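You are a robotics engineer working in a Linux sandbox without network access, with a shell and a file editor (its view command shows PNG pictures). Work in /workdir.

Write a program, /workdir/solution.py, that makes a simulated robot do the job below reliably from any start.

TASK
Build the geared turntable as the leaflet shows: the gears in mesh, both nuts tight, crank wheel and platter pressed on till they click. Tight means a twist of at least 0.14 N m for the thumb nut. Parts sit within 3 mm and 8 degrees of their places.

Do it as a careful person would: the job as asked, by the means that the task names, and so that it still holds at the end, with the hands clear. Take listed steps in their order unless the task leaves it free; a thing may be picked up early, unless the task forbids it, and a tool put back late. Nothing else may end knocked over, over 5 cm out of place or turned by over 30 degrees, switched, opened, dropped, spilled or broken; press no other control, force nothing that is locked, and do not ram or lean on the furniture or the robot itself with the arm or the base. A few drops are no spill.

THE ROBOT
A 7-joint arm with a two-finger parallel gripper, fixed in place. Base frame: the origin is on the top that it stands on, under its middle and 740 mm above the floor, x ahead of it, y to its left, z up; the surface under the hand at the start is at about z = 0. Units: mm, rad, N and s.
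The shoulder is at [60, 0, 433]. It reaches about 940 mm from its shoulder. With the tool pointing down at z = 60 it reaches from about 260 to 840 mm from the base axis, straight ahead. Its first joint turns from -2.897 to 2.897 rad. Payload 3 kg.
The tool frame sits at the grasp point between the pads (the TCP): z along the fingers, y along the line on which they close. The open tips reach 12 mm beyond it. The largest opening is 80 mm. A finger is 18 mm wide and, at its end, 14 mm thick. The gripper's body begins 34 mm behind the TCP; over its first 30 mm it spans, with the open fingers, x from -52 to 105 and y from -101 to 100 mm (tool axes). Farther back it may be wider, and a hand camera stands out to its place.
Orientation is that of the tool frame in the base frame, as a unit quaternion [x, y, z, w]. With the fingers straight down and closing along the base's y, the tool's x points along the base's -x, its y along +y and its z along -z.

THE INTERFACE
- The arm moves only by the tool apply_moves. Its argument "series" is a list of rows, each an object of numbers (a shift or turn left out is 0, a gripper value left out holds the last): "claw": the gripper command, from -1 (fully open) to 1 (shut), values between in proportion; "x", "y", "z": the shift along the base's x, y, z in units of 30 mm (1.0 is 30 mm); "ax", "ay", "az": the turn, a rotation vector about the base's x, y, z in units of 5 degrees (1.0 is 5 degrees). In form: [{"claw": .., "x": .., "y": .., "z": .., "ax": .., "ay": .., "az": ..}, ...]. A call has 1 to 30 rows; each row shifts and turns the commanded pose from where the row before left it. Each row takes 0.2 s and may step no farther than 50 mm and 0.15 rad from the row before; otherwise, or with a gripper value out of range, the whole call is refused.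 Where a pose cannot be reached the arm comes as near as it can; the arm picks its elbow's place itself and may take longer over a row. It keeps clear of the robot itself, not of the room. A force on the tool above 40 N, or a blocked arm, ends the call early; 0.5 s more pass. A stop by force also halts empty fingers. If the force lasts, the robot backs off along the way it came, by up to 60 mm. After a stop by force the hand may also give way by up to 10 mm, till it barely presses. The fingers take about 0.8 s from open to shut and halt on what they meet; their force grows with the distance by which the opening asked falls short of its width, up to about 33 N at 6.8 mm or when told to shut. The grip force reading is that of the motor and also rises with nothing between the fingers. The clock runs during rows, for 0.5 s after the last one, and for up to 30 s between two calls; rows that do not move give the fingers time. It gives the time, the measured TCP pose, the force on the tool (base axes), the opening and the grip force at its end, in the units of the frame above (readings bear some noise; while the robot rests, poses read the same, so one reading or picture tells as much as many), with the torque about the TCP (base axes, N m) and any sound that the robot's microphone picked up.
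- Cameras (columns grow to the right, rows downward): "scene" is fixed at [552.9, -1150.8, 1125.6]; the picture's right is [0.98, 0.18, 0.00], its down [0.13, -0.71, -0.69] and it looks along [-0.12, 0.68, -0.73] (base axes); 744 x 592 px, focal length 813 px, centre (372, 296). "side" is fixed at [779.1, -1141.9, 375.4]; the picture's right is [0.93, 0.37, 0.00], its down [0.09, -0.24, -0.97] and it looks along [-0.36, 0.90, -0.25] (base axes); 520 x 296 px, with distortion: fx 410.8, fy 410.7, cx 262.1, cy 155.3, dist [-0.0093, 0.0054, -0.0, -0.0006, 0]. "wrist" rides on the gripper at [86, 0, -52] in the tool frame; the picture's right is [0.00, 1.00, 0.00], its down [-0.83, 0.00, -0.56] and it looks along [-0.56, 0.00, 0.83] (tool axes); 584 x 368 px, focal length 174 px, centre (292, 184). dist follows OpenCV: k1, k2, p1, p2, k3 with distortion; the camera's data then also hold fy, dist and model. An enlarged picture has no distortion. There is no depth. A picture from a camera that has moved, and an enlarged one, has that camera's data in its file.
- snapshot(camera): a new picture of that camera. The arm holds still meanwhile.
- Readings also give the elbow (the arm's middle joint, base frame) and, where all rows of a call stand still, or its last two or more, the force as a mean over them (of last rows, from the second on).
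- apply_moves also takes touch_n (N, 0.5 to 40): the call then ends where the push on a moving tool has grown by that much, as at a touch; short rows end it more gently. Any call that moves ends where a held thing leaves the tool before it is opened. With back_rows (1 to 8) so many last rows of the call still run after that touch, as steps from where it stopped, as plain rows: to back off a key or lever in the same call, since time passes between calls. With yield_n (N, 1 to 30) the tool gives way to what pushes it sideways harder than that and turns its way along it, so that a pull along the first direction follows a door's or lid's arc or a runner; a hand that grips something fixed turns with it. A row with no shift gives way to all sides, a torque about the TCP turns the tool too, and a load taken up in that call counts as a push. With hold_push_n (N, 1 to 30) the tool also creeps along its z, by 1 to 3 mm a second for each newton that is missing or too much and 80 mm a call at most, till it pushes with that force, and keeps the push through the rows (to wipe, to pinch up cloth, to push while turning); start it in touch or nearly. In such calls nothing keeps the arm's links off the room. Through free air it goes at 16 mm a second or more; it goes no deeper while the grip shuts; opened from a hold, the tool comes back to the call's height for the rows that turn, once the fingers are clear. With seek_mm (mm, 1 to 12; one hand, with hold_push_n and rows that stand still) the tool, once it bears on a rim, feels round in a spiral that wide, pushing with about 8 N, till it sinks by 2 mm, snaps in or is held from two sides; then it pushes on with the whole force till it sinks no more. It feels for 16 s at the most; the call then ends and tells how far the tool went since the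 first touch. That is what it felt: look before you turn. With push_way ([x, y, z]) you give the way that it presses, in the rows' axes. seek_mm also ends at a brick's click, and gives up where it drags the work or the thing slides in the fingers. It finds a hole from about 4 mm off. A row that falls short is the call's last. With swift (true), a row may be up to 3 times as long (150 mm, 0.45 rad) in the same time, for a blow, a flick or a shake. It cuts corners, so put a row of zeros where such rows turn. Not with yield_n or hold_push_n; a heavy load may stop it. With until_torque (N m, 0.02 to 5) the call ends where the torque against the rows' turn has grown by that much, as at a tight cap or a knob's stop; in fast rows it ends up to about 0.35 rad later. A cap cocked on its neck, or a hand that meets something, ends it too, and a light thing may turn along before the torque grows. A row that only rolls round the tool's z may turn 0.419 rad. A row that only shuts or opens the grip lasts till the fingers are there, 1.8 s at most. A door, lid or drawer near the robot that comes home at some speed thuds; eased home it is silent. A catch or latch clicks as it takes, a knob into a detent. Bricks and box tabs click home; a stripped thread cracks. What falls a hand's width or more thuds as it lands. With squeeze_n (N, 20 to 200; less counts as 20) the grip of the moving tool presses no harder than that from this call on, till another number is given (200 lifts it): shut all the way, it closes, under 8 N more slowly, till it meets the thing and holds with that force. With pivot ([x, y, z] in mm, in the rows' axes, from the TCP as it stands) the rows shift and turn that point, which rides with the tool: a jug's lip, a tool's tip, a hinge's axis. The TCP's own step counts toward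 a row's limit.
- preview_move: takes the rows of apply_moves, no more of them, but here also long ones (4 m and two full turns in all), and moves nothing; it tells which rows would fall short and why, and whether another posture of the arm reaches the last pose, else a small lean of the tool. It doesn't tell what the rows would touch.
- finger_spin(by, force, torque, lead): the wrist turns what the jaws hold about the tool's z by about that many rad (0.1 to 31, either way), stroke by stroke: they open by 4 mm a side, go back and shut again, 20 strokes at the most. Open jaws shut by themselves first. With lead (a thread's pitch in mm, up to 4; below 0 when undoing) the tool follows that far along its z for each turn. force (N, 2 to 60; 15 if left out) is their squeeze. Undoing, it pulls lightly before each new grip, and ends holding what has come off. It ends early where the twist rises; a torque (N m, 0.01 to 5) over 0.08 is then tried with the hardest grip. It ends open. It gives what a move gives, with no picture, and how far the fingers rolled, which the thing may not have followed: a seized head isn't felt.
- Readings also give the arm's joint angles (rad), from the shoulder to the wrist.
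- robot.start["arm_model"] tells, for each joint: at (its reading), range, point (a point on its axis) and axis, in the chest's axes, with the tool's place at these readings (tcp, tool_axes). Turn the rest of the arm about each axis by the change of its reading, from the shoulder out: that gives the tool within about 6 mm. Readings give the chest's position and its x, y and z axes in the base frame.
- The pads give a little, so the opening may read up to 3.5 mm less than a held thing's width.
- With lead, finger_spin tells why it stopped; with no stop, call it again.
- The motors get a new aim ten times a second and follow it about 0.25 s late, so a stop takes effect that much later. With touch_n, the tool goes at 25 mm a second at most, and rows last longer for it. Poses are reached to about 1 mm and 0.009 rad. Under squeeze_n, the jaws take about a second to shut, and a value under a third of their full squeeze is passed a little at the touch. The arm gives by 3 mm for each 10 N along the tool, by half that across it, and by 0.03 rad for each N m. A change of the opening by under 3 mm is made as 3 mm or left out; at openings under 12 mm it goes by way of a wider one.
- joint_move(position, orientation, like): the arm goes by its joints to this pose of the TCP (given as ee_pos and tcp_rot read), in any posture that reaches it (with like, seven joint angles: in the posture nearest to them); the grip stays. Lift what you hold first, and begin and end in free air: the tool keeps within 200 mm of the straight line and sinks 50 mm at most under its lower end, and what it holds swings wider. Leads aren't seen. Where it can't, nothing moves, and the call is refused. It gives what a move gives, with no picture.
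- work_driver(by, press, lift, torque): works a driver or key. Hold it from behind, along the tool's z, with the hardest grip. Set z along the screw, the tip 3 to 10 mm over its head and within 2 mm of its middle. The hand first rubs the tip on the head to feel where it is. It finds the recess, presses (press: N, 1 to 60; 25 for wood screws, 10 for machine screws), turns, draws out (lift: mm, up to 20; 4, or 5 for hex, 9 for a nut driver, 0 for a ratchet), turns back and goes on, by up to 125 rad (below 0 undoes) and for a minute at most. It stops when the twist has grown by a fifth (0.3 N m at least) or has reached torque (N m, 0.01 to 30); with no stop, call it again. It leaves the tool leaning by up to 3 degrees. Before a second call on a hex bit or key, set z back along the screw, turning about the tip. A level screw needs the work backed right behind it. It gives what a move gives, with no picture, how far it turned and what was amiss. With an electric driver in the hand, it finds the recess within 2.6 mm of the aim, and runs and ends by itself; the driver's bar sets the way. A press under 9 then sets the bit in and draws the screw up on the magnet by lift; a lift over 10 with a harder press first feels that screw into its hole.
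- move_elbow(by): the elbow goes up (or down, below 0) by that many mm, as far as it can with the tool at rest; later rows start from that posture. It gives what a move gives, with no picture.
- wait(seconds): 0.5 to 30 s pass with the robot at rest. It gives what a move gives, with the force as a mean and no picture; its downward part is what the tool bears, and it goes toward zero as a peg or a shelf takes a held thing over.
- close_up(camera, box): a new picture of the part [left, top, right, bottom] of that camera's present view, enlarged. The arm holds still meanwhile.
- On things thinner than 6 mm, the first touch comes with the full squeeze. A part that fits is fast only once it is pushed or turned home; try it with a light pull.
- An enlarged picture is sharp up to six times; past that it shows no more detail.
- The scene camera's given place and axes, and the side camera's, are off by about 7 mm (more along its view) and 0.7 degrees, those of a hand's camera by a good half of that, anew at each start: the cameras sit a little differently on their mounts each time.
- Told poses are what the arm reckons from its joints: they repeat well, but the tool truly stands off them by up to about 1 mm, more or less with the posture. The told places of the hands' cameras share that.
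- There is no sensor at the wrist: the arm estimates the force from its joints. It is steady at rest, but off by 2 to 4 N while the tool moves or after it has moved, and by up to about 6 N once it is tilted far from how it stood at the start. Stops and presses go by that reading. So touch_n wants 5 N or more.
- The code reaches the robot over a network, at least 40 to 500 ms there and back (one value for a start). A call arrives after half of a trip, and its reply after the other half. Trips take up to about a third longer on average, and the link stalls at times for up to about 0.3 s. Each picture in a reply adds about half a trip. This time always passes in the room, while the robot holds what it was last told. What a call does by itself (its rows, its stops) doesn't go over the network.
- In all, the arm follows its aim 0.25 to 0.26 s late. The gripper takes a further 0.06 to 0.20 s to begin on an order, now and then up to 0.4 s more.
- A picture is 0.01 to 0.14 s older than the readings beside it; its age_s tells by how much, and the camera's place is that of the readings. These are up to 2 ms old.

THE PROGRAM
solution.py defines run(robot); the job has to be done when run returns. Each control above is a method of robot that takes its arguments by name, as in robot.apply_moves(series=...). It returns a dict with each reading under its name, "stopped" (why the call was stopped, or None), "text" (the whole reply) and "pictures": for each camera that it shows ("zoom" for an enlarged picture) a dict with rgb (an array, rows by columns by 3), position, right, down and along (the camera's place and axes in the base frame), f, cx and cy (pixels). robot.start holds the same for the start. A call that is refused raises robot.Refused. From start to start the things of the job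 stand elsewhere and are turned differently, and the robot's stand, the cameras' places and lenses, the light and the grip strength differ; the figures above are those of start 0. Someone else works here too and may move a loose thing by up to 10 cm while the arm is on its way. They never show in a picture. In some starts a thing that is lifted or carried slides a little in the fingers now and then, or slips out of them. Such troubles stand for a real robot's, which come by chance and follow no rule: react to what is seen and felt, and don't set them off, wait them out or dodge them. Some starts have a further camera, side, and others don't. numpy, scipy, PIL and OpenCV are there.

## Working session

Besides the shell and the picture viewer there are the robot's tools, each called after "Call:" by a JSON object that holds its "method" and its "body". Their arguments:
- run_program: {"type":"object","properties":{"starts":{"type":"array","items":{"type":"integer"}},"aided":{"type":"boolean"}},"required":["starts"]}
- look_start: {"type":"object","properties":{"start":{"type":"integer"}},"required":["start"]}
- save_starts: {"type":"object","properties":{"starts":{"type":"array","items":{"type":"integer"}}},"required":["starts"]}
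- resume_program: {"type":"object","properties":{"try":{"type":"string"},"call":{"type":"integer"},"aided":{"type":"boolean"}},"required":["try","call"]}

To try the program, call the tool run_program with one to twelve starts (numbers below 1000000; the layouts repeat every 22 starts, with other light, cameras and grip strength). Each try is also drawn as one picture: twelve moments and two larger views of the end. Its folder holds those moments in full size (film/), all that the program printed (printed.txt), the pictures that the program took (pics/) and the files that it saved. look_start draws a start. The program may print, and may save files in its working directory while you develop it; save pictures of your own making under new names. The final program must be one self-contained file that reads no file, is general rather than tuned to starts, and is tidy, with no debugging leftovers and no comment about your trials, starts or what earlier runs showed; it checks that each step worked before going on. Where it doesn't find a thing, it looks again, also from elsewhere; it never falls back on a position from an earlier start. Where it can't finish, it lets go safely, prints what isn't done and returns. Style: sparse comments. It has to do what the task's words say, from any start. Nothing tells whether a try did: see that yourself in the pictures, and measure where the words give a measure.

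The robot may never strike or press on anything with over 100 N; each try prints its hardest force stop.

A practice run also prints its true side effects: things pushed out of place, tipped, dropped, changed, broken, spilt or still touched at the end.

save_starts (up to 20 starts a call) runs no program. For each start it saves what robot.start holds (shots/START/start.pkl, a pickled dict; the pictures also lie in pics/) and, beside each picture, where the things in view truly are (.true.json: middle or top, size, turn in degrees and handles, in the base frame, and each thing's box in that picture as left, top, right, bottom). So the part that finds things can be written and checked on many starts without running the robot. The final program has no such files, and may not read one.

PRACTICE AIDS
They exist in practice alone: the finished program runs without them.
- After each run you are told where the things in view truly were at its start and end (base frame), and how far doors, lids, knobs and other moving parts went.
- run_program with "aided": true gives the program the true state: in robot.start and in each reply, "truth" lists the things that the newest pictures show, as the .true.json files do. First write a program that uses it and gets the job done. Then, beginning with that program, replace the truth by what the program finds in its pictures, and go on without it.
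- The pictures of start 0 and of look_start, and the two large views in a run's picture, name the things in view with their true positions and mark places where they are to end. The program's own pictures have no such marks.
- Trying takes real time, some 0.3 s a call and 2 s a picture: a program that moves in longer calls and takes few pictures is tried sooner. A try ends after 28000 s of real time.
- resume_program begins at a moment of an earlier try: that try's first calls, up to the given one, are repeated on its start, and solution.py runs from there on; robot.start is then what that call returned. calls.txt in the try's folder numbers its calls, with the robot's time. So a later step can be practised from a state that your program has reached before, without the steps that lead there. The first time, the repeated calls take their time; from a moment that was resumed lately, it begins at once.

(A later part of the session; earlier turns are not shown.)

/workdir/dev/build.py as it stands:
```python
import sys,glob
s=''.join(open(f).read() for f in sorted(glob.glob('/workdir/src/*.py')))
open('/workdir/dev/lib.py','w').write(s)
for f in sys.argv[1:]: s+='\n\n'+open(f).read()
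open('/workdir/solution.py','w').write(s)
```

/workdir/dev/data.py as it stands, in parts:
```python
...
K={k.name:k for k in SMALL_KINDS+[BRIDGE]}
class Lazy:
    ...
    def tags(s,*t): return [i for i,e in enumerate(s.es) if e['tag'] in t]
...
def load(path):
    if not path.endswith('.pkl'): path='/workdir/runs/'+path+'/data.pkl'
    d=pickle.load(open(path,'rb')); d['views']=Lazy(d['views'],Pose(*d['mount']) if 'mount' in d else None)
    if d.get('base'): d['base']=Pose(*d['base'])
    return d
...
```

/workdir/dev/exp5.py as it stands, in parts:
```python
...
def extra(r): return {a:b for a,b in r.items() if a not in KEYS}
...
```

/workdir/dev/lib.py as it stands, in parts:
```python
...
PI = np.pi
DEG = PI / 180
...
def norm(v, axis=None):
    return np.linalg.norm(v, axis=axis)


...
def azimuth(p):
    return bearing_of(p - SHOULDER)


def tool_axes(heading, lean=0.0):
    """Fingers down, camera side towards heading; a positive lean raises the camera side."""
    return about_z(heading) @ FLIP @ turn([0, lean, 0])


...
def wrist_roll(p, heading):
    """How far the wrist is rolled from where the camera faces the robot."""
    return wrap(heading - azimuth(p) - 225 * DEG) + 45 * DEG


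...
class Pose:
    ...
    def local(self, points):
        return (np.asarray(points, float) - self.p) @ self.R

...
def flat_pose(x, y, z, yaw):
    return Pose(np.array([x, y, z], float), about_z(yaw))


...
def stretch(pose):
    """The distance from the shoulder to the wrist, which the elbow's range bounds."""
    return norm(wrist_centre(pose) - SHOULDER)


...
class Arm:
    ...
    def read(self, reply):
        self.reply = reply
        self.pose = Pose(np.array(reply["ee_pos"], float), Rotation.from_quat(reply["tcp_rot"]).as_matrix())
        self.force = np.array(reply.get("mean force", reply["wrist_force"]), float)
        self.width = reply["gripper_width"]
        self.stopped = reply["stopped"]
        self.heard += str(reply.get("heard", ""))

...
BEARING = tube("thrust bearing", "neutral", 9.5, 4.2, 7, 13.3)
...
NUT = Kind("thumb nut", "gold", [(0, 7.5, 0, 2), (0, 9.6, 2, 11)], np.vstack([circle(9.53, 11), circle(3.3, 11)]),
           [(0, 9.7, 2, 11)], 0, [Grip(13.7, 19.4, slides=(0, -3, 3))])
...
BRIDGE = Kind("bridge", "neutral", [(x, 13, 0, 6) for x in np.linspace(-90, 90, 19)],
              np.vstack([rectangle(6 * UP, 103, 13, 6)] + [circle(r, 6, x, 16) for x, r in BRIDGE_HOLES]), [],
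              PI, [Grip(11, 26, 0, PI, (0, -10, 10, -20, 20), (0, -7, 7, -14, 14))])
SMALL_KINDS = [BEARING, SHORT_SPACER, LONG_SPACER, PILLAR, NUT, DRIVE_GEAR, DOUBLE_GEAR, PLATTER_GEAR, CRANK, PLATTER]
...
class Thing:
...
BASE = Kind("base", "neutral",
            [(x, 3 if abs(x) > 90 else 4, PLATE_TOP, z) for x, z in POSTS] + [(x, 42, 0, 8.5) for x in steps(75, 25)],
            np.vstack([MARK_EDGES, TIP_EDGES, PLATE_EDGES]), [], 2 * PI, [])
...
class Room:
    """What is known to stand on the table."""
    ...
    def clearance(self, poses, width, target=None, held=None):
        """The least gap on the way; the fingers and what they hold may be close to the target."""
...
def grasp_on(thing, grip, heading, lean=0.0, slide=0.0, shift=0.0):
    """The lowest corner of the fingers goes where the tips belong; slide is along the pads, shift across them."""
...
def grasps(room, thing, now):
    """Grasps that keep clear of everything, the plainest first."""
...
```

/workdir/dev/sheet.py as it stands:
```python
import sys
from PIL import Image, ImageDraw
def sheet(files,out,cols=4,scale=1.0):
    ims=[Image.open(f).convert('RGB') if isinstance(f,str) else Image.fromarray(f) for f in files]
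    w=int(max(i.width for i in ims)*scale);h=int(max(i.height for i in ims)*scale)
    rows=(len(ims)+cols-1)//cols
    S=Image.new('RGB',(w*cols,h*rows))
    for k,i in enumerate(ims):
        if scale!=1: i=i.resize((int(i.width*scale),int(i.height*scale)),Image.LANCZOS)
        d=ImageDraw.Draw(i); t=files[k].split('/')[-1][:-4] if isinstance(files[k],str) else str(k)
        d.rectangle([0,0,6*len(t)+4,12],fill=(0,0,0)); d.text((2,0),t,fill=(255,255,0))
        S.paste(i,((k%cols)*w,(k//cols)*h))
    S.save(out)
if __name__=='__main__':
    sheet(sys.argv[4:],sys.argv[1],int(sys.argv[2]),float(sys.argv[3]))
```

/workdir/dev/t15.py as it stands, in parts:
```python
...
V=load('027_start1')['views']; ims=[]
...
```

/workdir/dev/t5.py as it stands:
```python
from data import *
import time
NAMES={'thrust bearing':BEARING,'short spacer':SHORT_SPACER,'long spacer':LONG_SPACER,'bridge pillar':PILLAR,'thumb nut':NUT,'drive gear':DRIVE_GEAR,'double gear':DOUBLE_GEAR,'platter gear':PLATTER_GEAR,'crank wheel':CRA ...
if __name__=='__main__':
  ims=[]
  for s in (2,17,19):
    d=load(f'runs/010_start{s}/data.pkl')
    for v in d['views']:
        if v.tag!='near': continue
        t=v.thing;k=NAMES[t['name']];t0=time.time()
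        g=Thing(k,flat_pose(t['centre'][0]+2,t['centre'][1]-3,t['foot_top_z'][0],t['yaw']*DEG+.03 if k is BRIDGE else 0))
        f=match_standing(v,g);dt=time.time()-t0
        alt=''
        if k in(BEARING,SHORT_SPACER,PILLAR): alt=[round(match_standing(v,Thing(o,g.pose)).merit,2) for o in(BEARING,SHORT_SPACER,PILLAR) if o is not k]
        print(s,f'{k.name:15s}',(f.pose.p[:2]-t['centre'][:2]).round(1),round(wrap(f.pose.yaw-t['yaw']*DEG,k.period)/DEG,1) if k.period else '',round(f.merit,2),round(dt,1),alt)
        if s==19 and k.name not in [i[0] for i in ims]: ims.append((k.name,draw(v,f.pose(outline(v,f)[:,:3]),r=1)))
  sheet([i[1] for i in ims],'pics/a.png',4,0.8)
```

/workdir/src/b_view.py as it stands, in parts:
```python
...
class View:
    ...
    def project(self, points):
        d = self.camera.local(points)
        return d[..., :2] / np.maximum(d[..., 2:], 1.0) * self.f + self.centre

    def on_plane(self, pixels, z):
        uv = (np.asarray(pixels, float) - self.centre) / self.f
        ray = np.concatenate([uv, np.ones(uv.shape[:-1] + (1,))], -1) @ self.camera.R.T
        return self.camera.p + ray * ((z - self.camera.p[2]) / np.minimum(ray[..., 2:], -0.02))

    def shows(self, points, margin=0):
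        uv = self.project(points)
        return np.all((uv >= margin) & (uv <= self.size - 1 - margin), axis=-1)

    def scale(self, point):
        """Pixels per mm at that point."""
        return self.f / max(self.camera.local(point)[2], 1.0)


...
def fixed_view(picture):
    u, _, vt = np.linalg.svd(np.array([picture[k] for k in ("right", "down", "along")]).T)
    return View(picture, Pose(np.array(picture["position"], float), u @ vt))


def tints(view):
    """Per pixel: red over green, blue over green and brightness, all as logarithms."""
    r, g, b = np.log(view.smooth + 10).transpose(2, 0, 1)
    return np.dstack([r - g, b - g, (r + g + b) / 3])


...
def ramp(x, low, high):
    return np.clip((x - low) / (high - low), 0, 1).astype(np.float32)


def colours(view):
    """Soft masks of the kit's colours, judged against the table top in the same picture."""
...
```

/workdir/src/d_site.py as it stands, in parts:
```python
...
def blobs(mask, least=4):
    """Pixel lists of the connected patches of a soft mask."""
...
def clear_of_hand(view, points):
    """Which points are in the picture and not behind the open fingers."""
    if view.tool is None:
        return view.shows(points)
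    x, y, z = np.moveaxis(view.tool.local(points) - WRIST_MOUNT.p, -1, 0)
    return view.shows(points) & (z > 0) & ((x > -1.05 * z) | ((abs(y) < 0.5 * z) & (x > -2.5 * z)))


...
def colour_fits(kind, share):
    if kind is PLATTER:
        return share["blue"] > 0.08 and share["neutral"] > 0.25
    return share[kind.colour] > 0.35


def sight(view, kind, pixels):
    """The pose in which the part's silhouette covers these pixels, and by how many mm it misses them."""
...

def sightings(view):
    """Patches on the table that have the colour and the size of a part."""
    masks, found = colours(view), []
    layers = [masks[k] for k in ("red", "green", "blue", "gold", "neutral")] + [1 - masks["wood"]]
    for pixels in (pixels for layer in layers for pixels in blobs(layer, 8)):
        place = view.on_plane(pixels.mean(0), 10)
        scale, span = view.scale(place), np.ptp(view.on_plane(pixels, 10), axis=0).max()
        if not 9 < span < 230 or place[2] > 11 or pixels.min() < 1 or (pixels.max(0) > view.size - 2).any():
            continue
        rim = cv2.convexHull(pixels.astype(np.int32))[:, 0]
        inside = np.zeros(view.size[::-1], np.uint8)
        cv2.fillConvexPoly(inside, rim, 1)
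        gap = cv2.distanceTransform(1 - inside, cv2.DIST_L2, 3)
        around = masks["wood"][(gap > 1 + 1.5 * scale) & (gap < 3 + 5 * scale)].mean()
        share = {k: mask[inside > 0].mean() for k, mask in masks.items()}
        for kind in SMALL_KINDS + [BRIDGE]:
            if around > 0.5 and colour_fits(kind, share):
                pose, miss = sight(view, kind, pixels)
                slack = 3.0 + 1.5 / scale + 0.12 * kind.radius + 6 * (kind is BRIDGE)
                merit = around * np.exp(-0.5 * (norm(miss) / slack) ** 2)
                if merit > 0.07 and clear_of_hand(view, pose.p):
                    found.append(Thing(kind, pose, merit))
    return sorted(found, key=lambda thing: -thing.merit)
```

```bash
cd /workdir; cut -c1-230 runs/027_start3/log.txt | sed -n '48,62p;136,162p'; sed -n '755,776p' runs/027_start3/calls.txt | cut -c1-260; sed -n '620,630p' runs/027_start5/calls.txt | cut -c1-400
```

```text
[315 c295 v98] LINEUP long spacer [ 627.87 -387.86   -0.11] ax[   0.    0. 1000.] yaw-3.5 m0.80 lean0 plainTrue Terr[-0.1  1.1 -0.6] yaw30 tilt0
[325 c302 v100]   hand [-0.57  0.18 24.29] ax[   -0.    -1. -1000.] yaw134.8 m0.90 was [-0.55  0.   24.31] w13.0 Terr[ 0.2  0.7 -1.4] yaw30 tilt0
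[327 c304 v101]   hand [-0.45  0.11 24.25] ax[   -2.    -1. -1000.] yaw134.8 m0.92 was [-0.57  0.18 24.29] w13.0 Terr[ 0.   0.3 -0.6] yaw30 tilt0
[331 c308 v102]   hand [ 0.02  0.12 24.01] ax[   -5.    -0. -1000.] yaw134.8 m0.90 was [-0.57  0.18 24.29] w13.0 Terr[-0.1  0.9 -0.5] yaw33 tilt0
[331 c309 v103]   base [ 0.15 -0.04] 0.17 m0.54
[336 c311 v103]   lower 40: 0.2 F1
[340 c312 v103]   lower 10: 0.0 F1
[340 c312 v103]   press 10.0: 0.0 F1/12
[348 c319 v104]   base [ 0.24 -0.32] 0.01 m0.53
[348 c320 v105] INSPECT long spacer [-0.11 -0.11 -0.42] yaw-44.8 m0.85 Terr[-0.3  1.2  0.1] yaw32 tilt0
[384 c380 v121] TROUBLE the drive gear does not stay in view @line_up<pick<fetch<build<run<<module><_run_code<_run_module_as_main
[398 c389 v121]    overlook/locate_base move_elbow None {'out of reach, approached as far as the arm can': 'row 1'} p[ 530.5 -188.8  309.6] F[ 0.3 -0.3  0.2] w79.9
[398 c393 v125] RECOVERED
[402 c396 v126]   base [-2.09  1.36] 0.13 m0.47
[402 c397 v127] INSPECT drive gear None
[730 c686 v210] INSPECT bridge [ 0.09 -0.23  0.06] yaw-45.1 m0.62 Terr[-0.2  1.3  0.1] yaw-45 tilt0
[734 c693 v212] LINEUP thumb nut [ 398.03 -257.56   -0.11] ax[   0.    0. 1000.] yaw0.0 m0.72 lean0 plainTrue Terr[ 0.   1.4 -0.6] yaw3 tilt0
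[744 c700 v214]   hand [-1.12  0.07 14.78] ax[   -6.     5. -1000.] yaw119.1 m0.83 was [-1.    0.   14.76] w19.0 Terr[ 0.5  0.7 -1.6] yaw3 tilt0
[747 c702 v215]   hand [-0.88  0.03 14.69] ax[  -14.     9. -1000.] yaw119.1 m0.79 was [-1.12  0.07 14.78] w19.0 Terr[ 0.3  0.7 -0.8] yaw3 tilt0
[750 c705 v216]   hand [-0.62  0.01 14.52] ax[  -17.     9. -1000.] yaw119.1 m0.75 was [-1.12  0.07 14.78] w19.0 Terr[-0.1  1.  -1.2] yaw19 tilt0
[750 c706 v217]   base [-1.09  0.72] 0.48 m0.38
[756 c709 v217]    line/lower apply_moves stopped in row 5: the force on the tool changed by as much as was asked; the commanded pos {} p[ 448.5 -122.7   77. ] F[-0.2 -0.8 -0.1] w19.0
[756 c709 v217]   lower 61: 1.2 F-1
[757 c710 v217]    line/lower apply_moves stopped in row 4: the force on the tool changed by as much as was asked; the commanded pos {} p[ 448.5 -122.8   77. ] F[-0.6 -0.7  0.4] w19.0
[757 c710 v217]   lower 50.5: 11.7 F-0
[777 c711 v217]    drive_home/build finger_spin the grip shut on nothing {'heard': 'thud, thud', 'fingers rolled': 2.094, 'strokes': 2} p[ 448.7 -122.7   74. ] F[ 0.47 -2.02  0.78] w5.0
[786 c719 v218]   base [-0.95 -0.19] -1.00 m0.43
[786 c720 v219] INSPECT thumb nut None
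[792 c727 v221] LINEUP thumb nut [ 518.52 -413.54   -0.11] ax[   0.    0. 1000.] yaw0.0 m0.71 lean0 plainTrue Terr[ 0.5  0.5 -0.6] yaw27 tilt0
[803 c735 v223]   hand [-0.38  0.09 14.74] ax[   -1.     1. -1000.] yaw105.8 m0.83 was [-0.32  0.   14.72] w18.8 Terr[-0.  -0.2 -1.6] yaw27 tilt0
[806 c737 v224]   hand [-0.26  0.07 14.72] ax[   -6.     2. -1000.] yaw105.8 m0.76 was [-0.38  0.09 14.74] w18.8 Terr[ 0.3 -0.1 -0.8] yaw27 tilt0
[809 c740 v225]   hand [-0.22  0.06 14.68] ax[   -7.     3. -1000.] yaw105.8 m0.74 was [-0.38  0.09 14.74] w18.8 Terr[ 0.6  0.8 -1.4] yaw56 tilt0
[809 c741 v226]   base [-0.17  0.58] 0.31 m0.35
[815 c744 v226]   lower 61: -0.6 F1
[817 c745 v226]    line/lower apply_moves stopped in row 7: the force on the tool changed by as much as was asked; the commanded pos {} p[ 449.9 -121.5   70.2] F[-0.6 -1.5  1.3] w18.8
[817 c745 v226]   lower 50.5: 5.0 F1
[879 c746 v226]    drive_home/build finger_spin None {'fingers rolled': 17.802, 'strokes': 7} p[ 448.6 -122.    67. ] F[ 0.79 -2.44 -0.86] w29.8
[948 c747 v226]    drive_home/build finger_spin None {'fingers rolled': 18.85, 'strokes': 7} p[ 447.4 -122.7   63.2] F[-0.28 -0.61  0.55] w29.8
[1011 c748 v226]    drive_home/build finger_spin None {'fingers rolled': 10.455, 'strokes': 7} p[ 447.4 -122.1   63. ] F[ 0.14 -1.11 -0.23] w29.8
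[1035 c749 v226]    drive_home/build finger_spin the twist at the wrist rose to the torque asked for {'fingers rolled': 1.466, 'strokes': 4} p[ 447.5 -122.    62.5] F[ 0.29 -1.64  0.76] w29.8
[1042 c762 v226] TROUBLE there is no clear way @travel<inspect<build<run<<module><_run_code<_run_module_as_main
[1052 c776 v226] TROUBLE there is no clear way @travel<overlook<locate_base<recover<build<run<<module><_run_code<_run_module_as_main
755 1042.1 s preview_move
756 1042.3 s preview_move
757 1042.5 s preview_move
758 1042.6 s preview_move
759 1042.8 s preview_move
760 1042.9 s preview_move
761 1043.1 s preview_move
762 1043.2 s preview_move
763 1044.2 s apply_moves
764 1045.5 s apply_moves
765 1046.9 s apply_moves
766 1048.1 s apply_moves
767 1049.5 s apply_moves
768 1051.8 s apply_moves
769 1051.9 s preview_move
770 1052.1 s preview_move
771 1052.2 s preview_move
772 1052.3 s preview_move
773 1052.5 s preview_move
774 1052.6 s preview_move
775 1052.7 s preview_move
776 1052.9 s preview_move
620 838.6 s close_up
621 839.0 s preview_move
622 839.1 s preview_move
623 842.9 s apply_moves
624 844.0 s apply_moves
625 844.8 s apply_moves
626 844.9 s close_up
627 845.0 s close_up
628 846.3 s apply_moves
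629 847.6 s apply_moves
630 849.0 s apply_moves
```

```bash
cd /workdir; cat dev/t9.py; python3 - <<'E'
import pickle
s=pickle.load(open('shots/0/start.pkl','rb'))
print(s.keys()); print(s['arm_model']); print(s['text'][:1500])
E
```

```text
from data import *
from t5 import NAMES
import time
def room_of(s):
    st=pickle.load(open(f'shots/{s}/start.pkl','rb'));T={}
    for f in glob.glob(f'shots/{s}/pics/000_*.true.json'):
        for t in json.load(open(f))['things']: T[(t['name'],tuple(t['centre']))]=t
    R=Room();v=fixed_view(st['pictures']['scene']);b=find_base(v);L=find_leaflet([v],b)
    # correct the scene offset with the nearest parts
    S=sightings(v);off=[]
    for t in T.values():
        P=flat_pose(*t['centre'][:2],t['foot_top_z'][0],t['yaw']*DEG)
        if t['name'] in NAMES:
            R.loose.append(Thing(NAMES[t['name']],P))
            m=[x for x in S if x.kind is NAMES[t['name']] and norm(x.pose.p-P.p)<35]
            if m and norm(P.p-b.p)<250: off.append(P.p-m[0].pose.p)
        if t['name']=='gear bridge': R.rest=Thing(REST,P.raised_to(0))
    off=np.median(off,0);R.base=Thing(BASE,b.shifted(off));R.leaflet=L and L.shifted(off)
    for t in T.values():
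        if t['name']=='leaflet':
            P=flat_pose(*t['centre'][:2],0,t['yaw']*DEG);P=P.shifted(P.R@[0,-92,0]); R.err=L and (P.local(R.leaflet.p).round(),round(wrap(L.yaw-P.yaw)/DEG)); R.leaflet=P
    return R
ORDER=[BEARING,SHORT_SPACER,LONG_SPACER,DRIVE_GEAR,DOUBLE_GEAR,PLATTER_GEAR,PILLAR,BRIDGE,NUT,CRANK,PLATTER]
if __name__=='__main__':
  for s in range(22):
    R=room_of(s);out=[];t0=time.time()
    now=Pose(R.base.pose.p+[0,0,130],tool_axes(azimuth(R.base.pose.p)+PI))
    for t in sorted(R.loose,key=lambda t:ORDER.index(t.kind)):
        g=next(grasps(R,t,now),None);r=norm((t.pose.p-SHOULDER)[:2])
        if g is None: out.append(f'{t.kind.name} r{r:.0f} NONE')
        else:
            c=R.clearance(g.way,g.opening,t);o=g.pose.local(t.pose.p)[:2].round();g=g.pose;lean=norm(split(g.R)[1])/DEG
            if lean>1 or c<6 or r<240 or t.kind is BRIDGE: out.append(f'{t.kind.name[:9]} r{r:.0f} l{lean:.0f} h{wrist_roll(g.p,split(g.R)[0])/DEG:.0f} c{c:.0f}'+(f' o{o}' if t.kind is BRIDGE else ''))
        R.loose.remove(t)
    print(s,round(time.time()-t0,1),R.leaflet is not None,getattr(R,'err',''),'; '.join(out))
dict_keys(['stopped', 'text', 'time', 'ee_pos', 'tcp_rot', 'wrist_force', 'torque', 'gripper_width', 'grasp_force', 'joint angles', 'elbow', 'chest position', 'chest axes', 'pictures', 'arm_model'])
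{'at': [0.07016, -0.1412, 0.04608, 2.6234, 0.00977, 0.65816, 0.10751], 'range': [[-2.86234, 2.86234], [-1.72788, 1.72788], [-2.86234, 2.86234], [0.10472, 3.03687], [-2.86234, 2.86234], [-0.57596, 3.12414], [-3.64774, 2.07694]], 'point': [[60.0, 0.0, 0.0], [60.0, 0.0, 0.0], [15.6, -3.1, 312.9], [96.7, 6.4, 324.5], [395.3, 39.4, 71.5], [395.3, 39.4, 71.5], [483.0, 48.9, -35.4]], 'axis': [[0.0, 0.0, 1.0], [-0.0701, 0.9975, 0.0], [-0.1405, -0.0099, 0.99], [-0.1155, 0.9933, -0.0065], [0.609, 0.0656, -0.7904], [-0.1077, 0.9942, -0.0005], [0.0012, -0.0003, -1.0]], 'slides': [False, False, False, False, False, False, False], 'tcp': [483.1, 48.9, -135.4], 'tool_axes': [[-1.0, -0.0005, -0.0012], [-0.0005, 1.0, -0.0003], [0.0012, -0.0003, -1.0]]}
time: 0.0
ee_pos: [483.2, 49.1, 297.7]
tcp_rot: [0.0, 1.0, 0.0, 0.001]
wrist_force: [0.0, 0.0, 0.0]
torque: [0.0, 0.0, 0.0]
gripper_width: 80.0
grasp_force: 0.1
joint angles: [0.07, -0.141, 0.045, 2.623, 0.01, 0.658, 0.108]
elbow: [97.0, 5.9, 756.9]
chest position: [-0.0, 0.1, 432.9]
chest axes: [[1.0, 0.0, 0.0], [0.0, 1.0, 0.0], [0.0, 0.0, 1.0]]
```

```bash
cd /workdir; python3 dev/build.py; cat > dev/t16.py <<'E'
from data import *
d=load('027_start5')
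R=Room();R.base=Thing(BASE,d['base']);R.leaflet=Pose(*d['leaflet'])
R.loose=[Thing(K[n],Pose(p,r)) for n,p,r in d['loose']];R.built=[Thing(K[n],Pose(p,r)) for n,p,r in d['built']]
for t in R.loose: print(t.kind.name,t.pose.p,R.leaflet.local(t.pose.p),R.base.pose.local(t.pose.p))
print(R.leaflet.p,R.leaflet.yaw/DEG)
now=Pose(R.base.pose.p+[0,0,130],tool_axes(azimuth(R.base.pose.p)+PI))
t=[t for t in R.loose if t.kind is NUT][0]
print(list(itertools.islice(grasps(R,t,now),1)))
for h in range(0,360,15):
  for lean in (-40,-30,-20,20,30,40):
    g=grasp_on(t,NUT.grips[0],h*DEG,lean*DEG)
    if stretch(g.pose)<725: print(h,lean,round(stretch(g.pose)),round(wrist_roll(g.pose.p,h*DEG)/DEG),round(R.clearance([g.pose],g.opening,t)),round(R.clearance(g.way,g.opening,t)))
E
python3 dev/t16.py; grep -n "thumb nut" shots/5/pics/000_scene.true.json | head; python3 -c "
import json
for t in json.load(open('/workdir/shots/5/pics/000_scene.true.json'))['things']: print(t['name'],t['centre'],t.get('yaw'))"
```

```text
crank wheel [297.54  67.95  -0.05] [-231.19 -281.4    -0.05] [-201.79  -59.59   -0.05]
platter [703.01 264.57  -0.08] [165.33 -67.28  -0.08] [204.57 135.19  -0.08]
thumb nut [828.36 311.41  -0.27] [288.51 -15.02  -0.27] [330.12 181.47  -0.27]
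[540.78 339.     0.  ] -2.4980496989092957
[Grasp(pose=Pose(p=array([825.58, 306.34,  16.42]), R=array([[-0.39, -0.88,  0.28],
       [-0.72,  0.48,  0.5 ],
       [-0.57,  0.  , -0.82]])), grip=Grip(z=13.7, width=19.4, turn=0.0, period=0.0, slides=(0, -3, 3), shifts=(0,), cost=0.0), opening=32.4, plain=np.False_)]
0 20 724 158 -2 -12
0 30 708 158 -23 -26
0 40 701 158 -36 -38
15 20 720 173 -16 -16
15 30 704 173 -21 -24
15 40 697 173 -26 -31
30 20 720 188 -15 -18
30 30 704 188 -20 -23
30 40 697 188 -26 -26
45 20 724 203 -14 -14
45 30 709 203 -15 -15
45 40 701 203 -15 -15
60 30 718 218 -6 -6
60 40 711 218 0 0
165 -40 710 -37 -33 -47
165 -30 717 -37 -23 -25
180 -40 701 -22 -36 -38
180 -30 708 -22 -23 -26
180 -20 724 -22 -2 -12
195 -40 697 -7 -26 -31
195 -30 704 -7 -21 -24
195 -20 720 -7 -16 -16
210 -40 697 8 -26 -26
210 -30 704 8 -20 -23
210 -20 720 8 -15 -18
225 -40 701 23 -15 -15
225 -30 709 23 -15 -15
225 -20 724 23 -14 -14
240 -40 711 38 -9 -9
240 -30 718 38 -6 -6
345 30 717 143 -3 -25
345 40 710 143 -14 -47
1:{"time_s": 0.0, "things": [{"name": "thrust bearing", "centre": [478.0, 57.0, 4.0], "size": [19.0, 19.0, 7.0], "yaw": -6.0, "tilt": 0, "foot_top_z": [0.0, 7.0], "box": [381, 314, 393, 326]}, {"name": "bridge pillar", "centre": [688.0, 122.0, 18.0], "size": [14.0, 14.0, 35.0], "yaw": -10.0, "tilt": 0, "foot_top_z": [0.0, 35.0], "box": [472, 412, 485, 432]}, {"name": "thrust bearing", "centre": [557.0, -31.0, 4.0], "size": [19.0, 19.0, 7.0], "yaw": 87.0, "tilt": 0, "foot_top_z": [0.0, 7.0], "box": [340, 370, 353, 384]}, {"name": "bridge pillar", "centre": [501.0, 4.0, 18.0], "size": [14.0, 14.0, 35.0], "yaw": 9.0, "tilt": 0, "foot_top_z": [0.0, 35.0], "box": [353, 325, 363, 345]}, {"name": "short spacer", "centre": [407.0, 7.0, 8.0], "size": [14.0, 14.0, 16.0], "yaw":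 89.0, "tilt": 0, "foot_top_z": [0.0, 16.0], "box": [339, 284, 348, 297]}, {"name": "long spacer", "centre": [558.0, 33.0, 13.0], "size": [14.0, 14.0, 25.0], "yaw": 63.0, "tilt": 0, "foot_top_z": [0.0, 25.0], "box": [384, 354, 393, 371]}, {"name": "drive gear", "centre": [363.0, 279.0, 24.0], "size": [28.0, 28.0, 47.0], "yaw": 65.0, "tilt": 0, "foot_top_z": [0.0, 47.0], "box": [483, 215, 500, 242]}, {"name": "double gear", "centre": [277.0, 216.0, 9.0], "size": [52.0, 52.0, 17.0], "yaw": -178.0, "tilt": 0, "foot_top_z": [0.0, 17.0], "box": [424, 195, 454, 220]}, {"name": "double gear", "centre": [164.0, 270.0, 9.0], "size": [52.0, 52.0, 17.0], "yaw": -142.0, "tilt": 0, "foot_top_z": [0.0, 17.0], "box": [431, 147, 459, 170]}, {"name": "platter gear", "centre": [365.0, -71.0, 15.0], "size": [52.0, 52.0, 29.0], "yaw": -37.0, "tilt": 0, "foot_top_z": [0.0, 29.0], "box": [274, 270, 307, 298]}, {"name": "gear bridge", "centre": [523.0, 245.0, 15.0], "size": [206.0, 26.0, 6.0], "yaw": 12.0, "tilt": 0, "foot_top_z": [12.0, 18.0], "box": [468, 260, 559, 362]}, {"name": "thumb nut", "centre": [677.0, 66.0, 6.0], "size": [20.0, 20.0, 11.0], "yaw": 52.0, "tilt": 0, "foot_top_z": [0.0, 11.0], "box": [430, 422, 445, 437]}, {"name": "thumb nut", "centre": [828.0, 312.0, 6.0], "size": [20.0, 20.0, 11.0], "yaw": -57.0, "tilt": 0, "foot_top_z": [0.0, 11.0], "box": [642, 470, 659, 486]}, {"name": "crank wheel", "centre": [298.0, 68.0, 20.0], "size": [48.0, 48.0, 40.0], "yaw": 70.0, "tilt": 0, "foot_top_z": [0.0, 40.0], "box": [347, 218, 375, 242]}, {"name": "platter", "centre": [702.0, 265.0, 10.0], "size": [58.0, 58.0, 20.0], "yaw": 5.0, "tilt": 0, "foot_top_z": [0.0, 20.0], "box": [556, 385, 598, 424]}, {"name": "turntable base", "centre": [500.0, 130.0, 32.0], "size": [224.0, 80.0, 64.0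], "yaw": 0.0, "tilt": 0, "foot_top_z": [0.0, 64.0], "box": [390, 250, 488, 387]}]}
thrust bearing [478.0, 57.0, 4.0] -6.0
bridge pillar [688.0, 122.0, 18.0] -10.0
thrust bearing [557.0, -31.0, 4.0] 87.0
bridge pillar [501.0, 4.0, 18.0] 9.0
short spacer [407.0, 7.0, 8.0] 89.0
long spacer [558.0, 33.0, 13.0] 63.0
drive gear [363.0, 279.0, 24.0] 65.0
double gear [277.0, 216.0, 9.0] -178.0
double gear [164.0, 270.0, 9.0] -142.0
platter gear [365.0, -71.0, 15.0] -37.0
gear bridge [523.0, 245.0, 15.0] 12.0
thumb nut [677.0, 66.0, 6.0] 52.0
thumb nut [828.0, 312.0, 6.0] -57.0
crank wheel [298.0, 68.0, 20.0] 70.0
platter [702.0, 265.0, 10.0] 5.0
turntable base [500.0, 130.0, 32.0] 0.0
```

View /workdir/runs/027_start5/film.png

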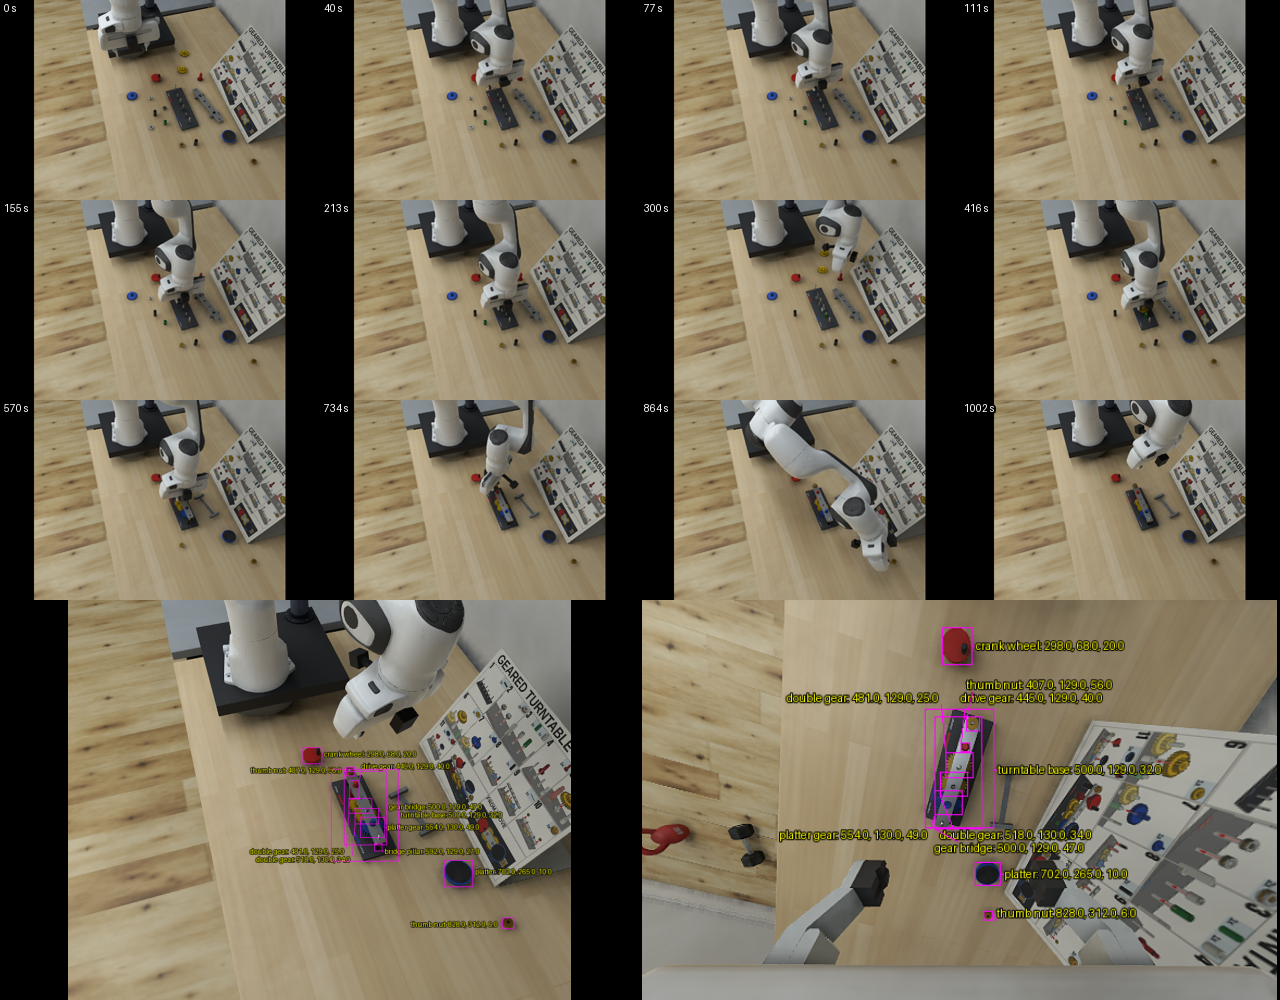

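```bash
cd /workdir; cat dev/t15.py dev/sheet.py; cat > dev/t17.py <<'E'
from data import *
d=load('027_start1');V=d['views']
ims=[]
for i in V.tags('scan')[:3]:
    v=V[i];m=colours(v)
    for t in v.truth:
        if t['name']=='thrust bearing':
            u=v.project(np.array(t['centre'],float)).round().astype(int)
            if v.shows(np.array(t['centre'],float),15):
                c=v.rgb[u[1]-15:u[1]+15,u[0]-15:u[0]+15];n=m['neutral'][u[1]-15:u[1]+15,u[0]-15:u[0]+15]
                print(i,v.size,round(v.scale(np.array(t['centre'],float)),2),n.max())
                ims+=[cv2.resize(c,(180,180),interpolation=cv2.INTER_NEAREST),cv2.resize(np.dstack([n*255]*3).astype(np.uint8),(180,180),interpolation=cv2.INTER_NEAREST)]
top=V[V.tags('scan')[0]].rgb
w=max(top.shape[1],180*6);rows=[np.hstack(ims[k:k+6]) for k in range(0,len(ims),6)]+[top]
cv2.imwrite('pics/a.png',np.vstack([np.pad(r,((0,0),(0,w-r.shape[1]),(0,0))) for r in rows])[...,::-1])
E
python3 dev/t17.py
```

```text
from data import *
V=load('027_start1')['views']; ims=[]
for i in V.tags('scan')[:3]:
    v=V[i]; m=colours(v)
    for p in ([560,-518,4],[822,-196,4]):
        u=v.project(np.array(p,float)).astype(int); sl=np.s_[max(u[1]-10,0):u[1]+10,max(u[0]-10,0):u[0]+10]
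        a=v.rgb[sl]; b=(np.dstack([m['neutral'],m['gold'],m['wood']])[sl]*255).astype(np.uint8)
        ims+= [cv2.resize(x,(200,200),interpolation=cv2.INTER_NEAREST) for x in (a,b)]
        print(i,p,round(v.scale(p),2),[(t.kind.name,round(t.merit,2)) for t in sightings(v) if norm(t.middle-p)<20],(m['wood'][sl]<.5).sum())
sheet(ims,'/tmp/a.png',4,1)
print([ (i,V.es[i]['tag']) for i in range(18,53) if V.es[i]['tag']!='identify'])
import sys
from PIL import Image, ImageDraw
def sheet(files,out,cols=4,scale=1.0):
    ims=[Image.open(f).convert('RGB') if isinstance(f,str) else Image.fromarray(f) for f in files]
    w=int(max(i.width for i in ims)*scale);h=int(max(i.height for i in ims)*scale)
    rows=(len(ims)+cols-1)//cols
    S=Image.new('RGB',(w*cols,h*rows))
    for k,i in enumerate(ims):
        if scale!=1: i=i.resize((int(i.width*scale),int(i.height*scale)),Image.LANCZOS)
        d=ImageDraw.Draw(i); t=files[k].split('/')[-1][:-4] if isinstance(files[k],str) else str(k)
        d.rectangle([0,0,6*len(t)+4,12],fill=(0,0,0)); d.text((2,0),t,fill=(255,255,0))
        S.paste(i,((k%cols)*w,(k//cols)*h))
    S.save(out)
if __name__=='__main__':
    sheet(sys.argv[4:],sys.argv[1],int(sys.argv[2]),float(sys.argv[3]))
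18 [584 368] 0.41 1.0
18 [584 368] 0.38 0.1740223
33 [584 368] 0.42 0.69464785
33 [584 368] 0.39 0.5541771
36 [584 368] 0.44 0.0
36 [584 368] 0.41 0.25173208
```

View /workdir/pics/a.png

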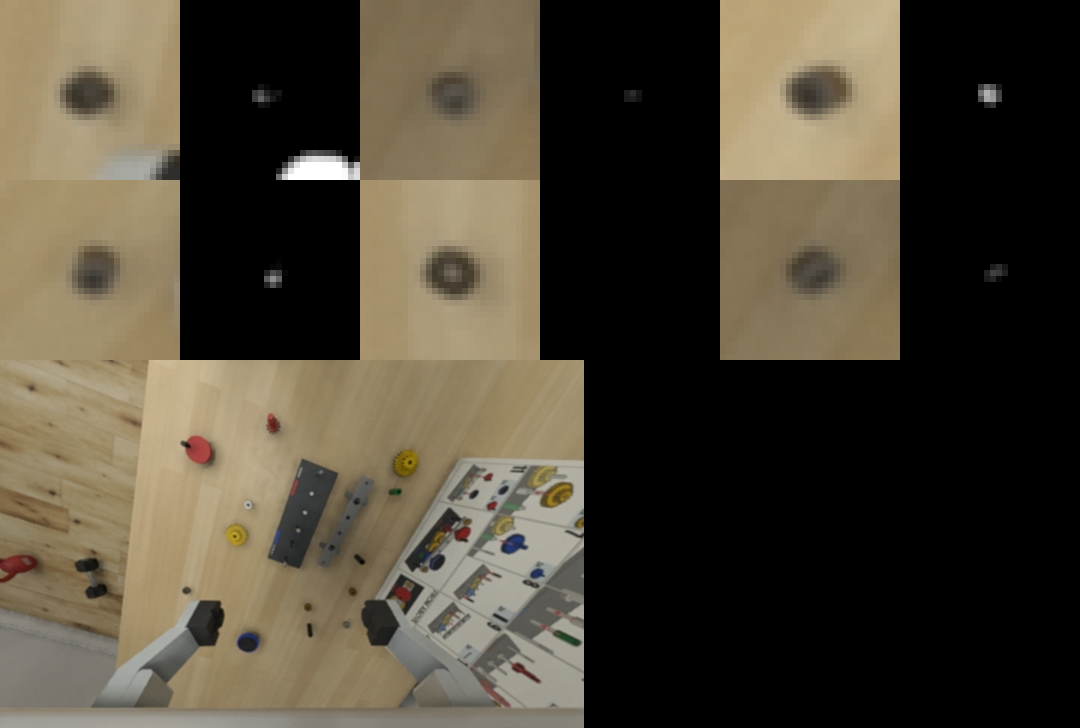

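```bash
cd /workdir; python3 - <<'E'
import re
p='src/d_site.py';s=open(p).read()
old=s[s.index("def sightings(view):"):]
new='''def spots(view):
    """A soft mask of what is darker or paler than the table round it."""
    light = np.clip(tints(view)[..., 2] * 70 - 150, 0, 255).astype(np.uint8)
    return ramp(abs(light - cv2.medianBlur(light, 2 * int(view.f / 14) + 1).astype(float)) / 70, 0.08, 0.22)


def sightings(view):
    """Patches on the table that have the colour and the size of a part; a bearing may show by its shade alone."""
    masks, found = colours(view), []
    layers = [masks[k] for k in ("red", "green", "blue", "gold", "neutral")] + [1 - masks["wood"], spots(view)]
    for layer, pixels in ((layer, pixels) for layer in layers for pixels in blobs(layer, 8)):
        place = view.on_plane(pixels.mean(0), 10)
        scale, span = view.scale(place), np.ptp(view.on_plane(pixels, 10), axis=0).max()
        if not 9 < span < 230 or place[2] > 11 or pixels.min() < 1 or (pixels.max(0) > view.size - 2).any():
            continue
        rim = cv2.convexHull(pixels.astype(np.int32))[:, 0]
        inside = np.zeros(view.size[::-1], np.uint8)
        cv2.fillConvexPoly(inside, rim, 1)
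        gap = cv2.distanceTransform(1 - inside, cv2.DIST_L2, 3)
        around = masks["wood"][(gap > 1 + 1.5 * scale) & (gap < 3 + 5 * scale)].mean()
        share = {k: mask[inside > 0].mean() for k, mask in masks.items()}
        for kind in SMALL_KINDS + [BRIDGE]:
            shade = kind is BEARING and layer is layers[-1] and share["neutral"] + share["wood"] > 0.8
            if around > 0.5 and (shade or colour_fits(kind, share)):
                pose, miss = sight(view, kind, pixels)
                slack = 3.0 + 1.5 / scale + 0.12 * kind.radius + 6 * (kind is BRIDGE)
                merit = around * np.exp(-0.5 * (norm(miss) / slack) ** 2) * (0.6 if shade else 1)
                if merit > 0.07 and clear_of_hand(view, pose.p):
                    found.append(Thing(kind, pose, merit))
    return sorted(found, key=lambda thing: -thing.merit)
'''
open(p,'w').write(s.replace(old,new))
E
python3 dev/build.py; cat dev/t5.py | head -8; cat > dev/t18.py <<'E'
from data import *
from t5 import NAMES
import collections
miss=collections.Counter();tot=collections.Counter();extra=[]
def test(v,T,base,name):
    S=[t for t in sightings(v)]
    for t in T:
        if t['name'] in NAMES and clear_of_hand(v,np.array(t['centre'],float)) and v.shows(np.array(t['centre'],float),12) and v.scale(np.array(t['centre'],float))>.33:
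            tot[t['name']]+=1
            if not any(s.kind is NAMES[t['name']] and norm(s.middle-t['centre'])<22 for s in S): miss[t['name']]+=1
    ex=[s for s in S if s.kind is BEARING and all(norm(s.middle-t['centre'])>25+max(t['size'])/2 for t in T if t['name'] in NAMES or 'base' in t['name']) and abs(base.local(s.middle)[0])<560 and abs(base.local(s.middle)[1])<380]
    extra.append(len(ex))
for s in list(range(22))+list(range(1000,1020)):
    st=pickle.load(open(f'shots/{s}/start.pkl','rb'));v=fixed_view(st['pictures']['wrist']);v.tool=Pose(np.array(st['ee_pos']),Rotation.from_quat(st['tcp_rot']).as_matrix())
    T=json.load(open(f'shots/{s}/pics/000_wrist.true.json'))['things'];b=[t for t in json.load(open(f'shots/{s}/pics/000_scene.true.json'))['things'] if 'base' in t['name']][0]
    test(v,T,flat_pose(*b['centre'][:2],0,b['yaw']*DEG),s)
print({k:(miss[k],tot[k]) for k in tot},extra);miss.clear();tot.clear();extra.clear()
for r in('027_start0','027_start1','027_start3','027_start5'):
    d=load(r);V=d['views']
    for i in V.tags('scan')[:3]: v=V[i];test(v,v.truth,d['base'],r)
print({k:(miss[k],tot[k]) for k in tot},extra)
E
python3 dev/t18.py
```

```text
from data import *
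import time
NAMES={'thrust bearing':BEARING,'short spacer':SHORT_SPACER,'long spacer':LONG_SPACER,'bridge pillar':PILLAR,'thumb nut':NUT,'drive gear':DRIVE_GEAR,'double gear':DOUBLE_GEAR,'platter gear':PLATTER_GEAR,'crank wheel':CRANK,'platter':PLATTER,'gear bridge':BRIDGE}
if __name__=='__main__':
  ims=[]
  for s in (2,17,19):
    d=load(f'runs/010_start{s}/data.pkl')
    for v in d['views']:Traceback (most recent call last):
  File "/workdir/dev/t18.py", line 15, in <module>
    T=json.load(open(f'shots/{s}/pics/000_wrist.true.json'))['things'];b=[t for t in json.load(open(f'shots/{s}/pics/000_scene.true.json'))['things'] if 'base' in t['name']][0]
                                                                         ~~~~~~~~~~~~~~~~~~~~~~~~~~~~~~~~~~~~~~~~~~~~~~~~~~~~~~~~~~~~~~~~~~~~~~~~~~~~~~~~~~~~~~~~~~~~~~~~~~~~^^^
IndexError: list index out of range
```

```bash
cd /workdir; sed -i "s/b=\[t for t in json.load(open(f'shots\/{s}\/pics\/000_scene.true.json'))\['things'\] if 'base' in t\['name'\]\]\[0\]/b=([t for t in T+json.load(open(f'shots\/{s}\/pics\/000_scene.true.json'))['things'] if 'base' in t['name']]+[dict(centre=[500,0],yaw=0)])[0]/" dev/t18.py; python3 dev/t18.py
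```

```text
{'thrust bearing': (0, 62), 'bridge pillar': (1, 54), 'short spacer': (9, 33), 'long spacer': (2, 32), 'gear bridge': (1, 35), 'thumb nut': (0, 55), 'crank wheel': (1, 29), 'drive gear': (1, 24), 'double gear': (2, 45), 'platter': (0, 21), 'platter gear': (3, 22)} [2, 6, 1, 1, 2, 4, 1, 5, 2, 3, 4, 1, 1, 1, 2, 5, 4, 7, 6, 8, 1, 4, 9, 8, 1, 9, 3, 2, 21, 2, 9, 2, 5, 7, 6, 0, 2, 2, 2, 5, 7, 6]
{'thrust bearing': (0, 17), 'bridge pillar': (0, 17), 'short spacer': (0, 9), 'long spacer': (0, 9), 'double gear': (0, 15), 'platter gear': (0, 7), 'gear bridge': (4, 12), 'thumb nut': (0, 18), 'crank wheel': (0, 8), 'platter': (0, 8), 'drive gear': (0, 6)} [2, 4, 2, 3, 5, 4, 3, 1, 2, 2, 2, 3]
```

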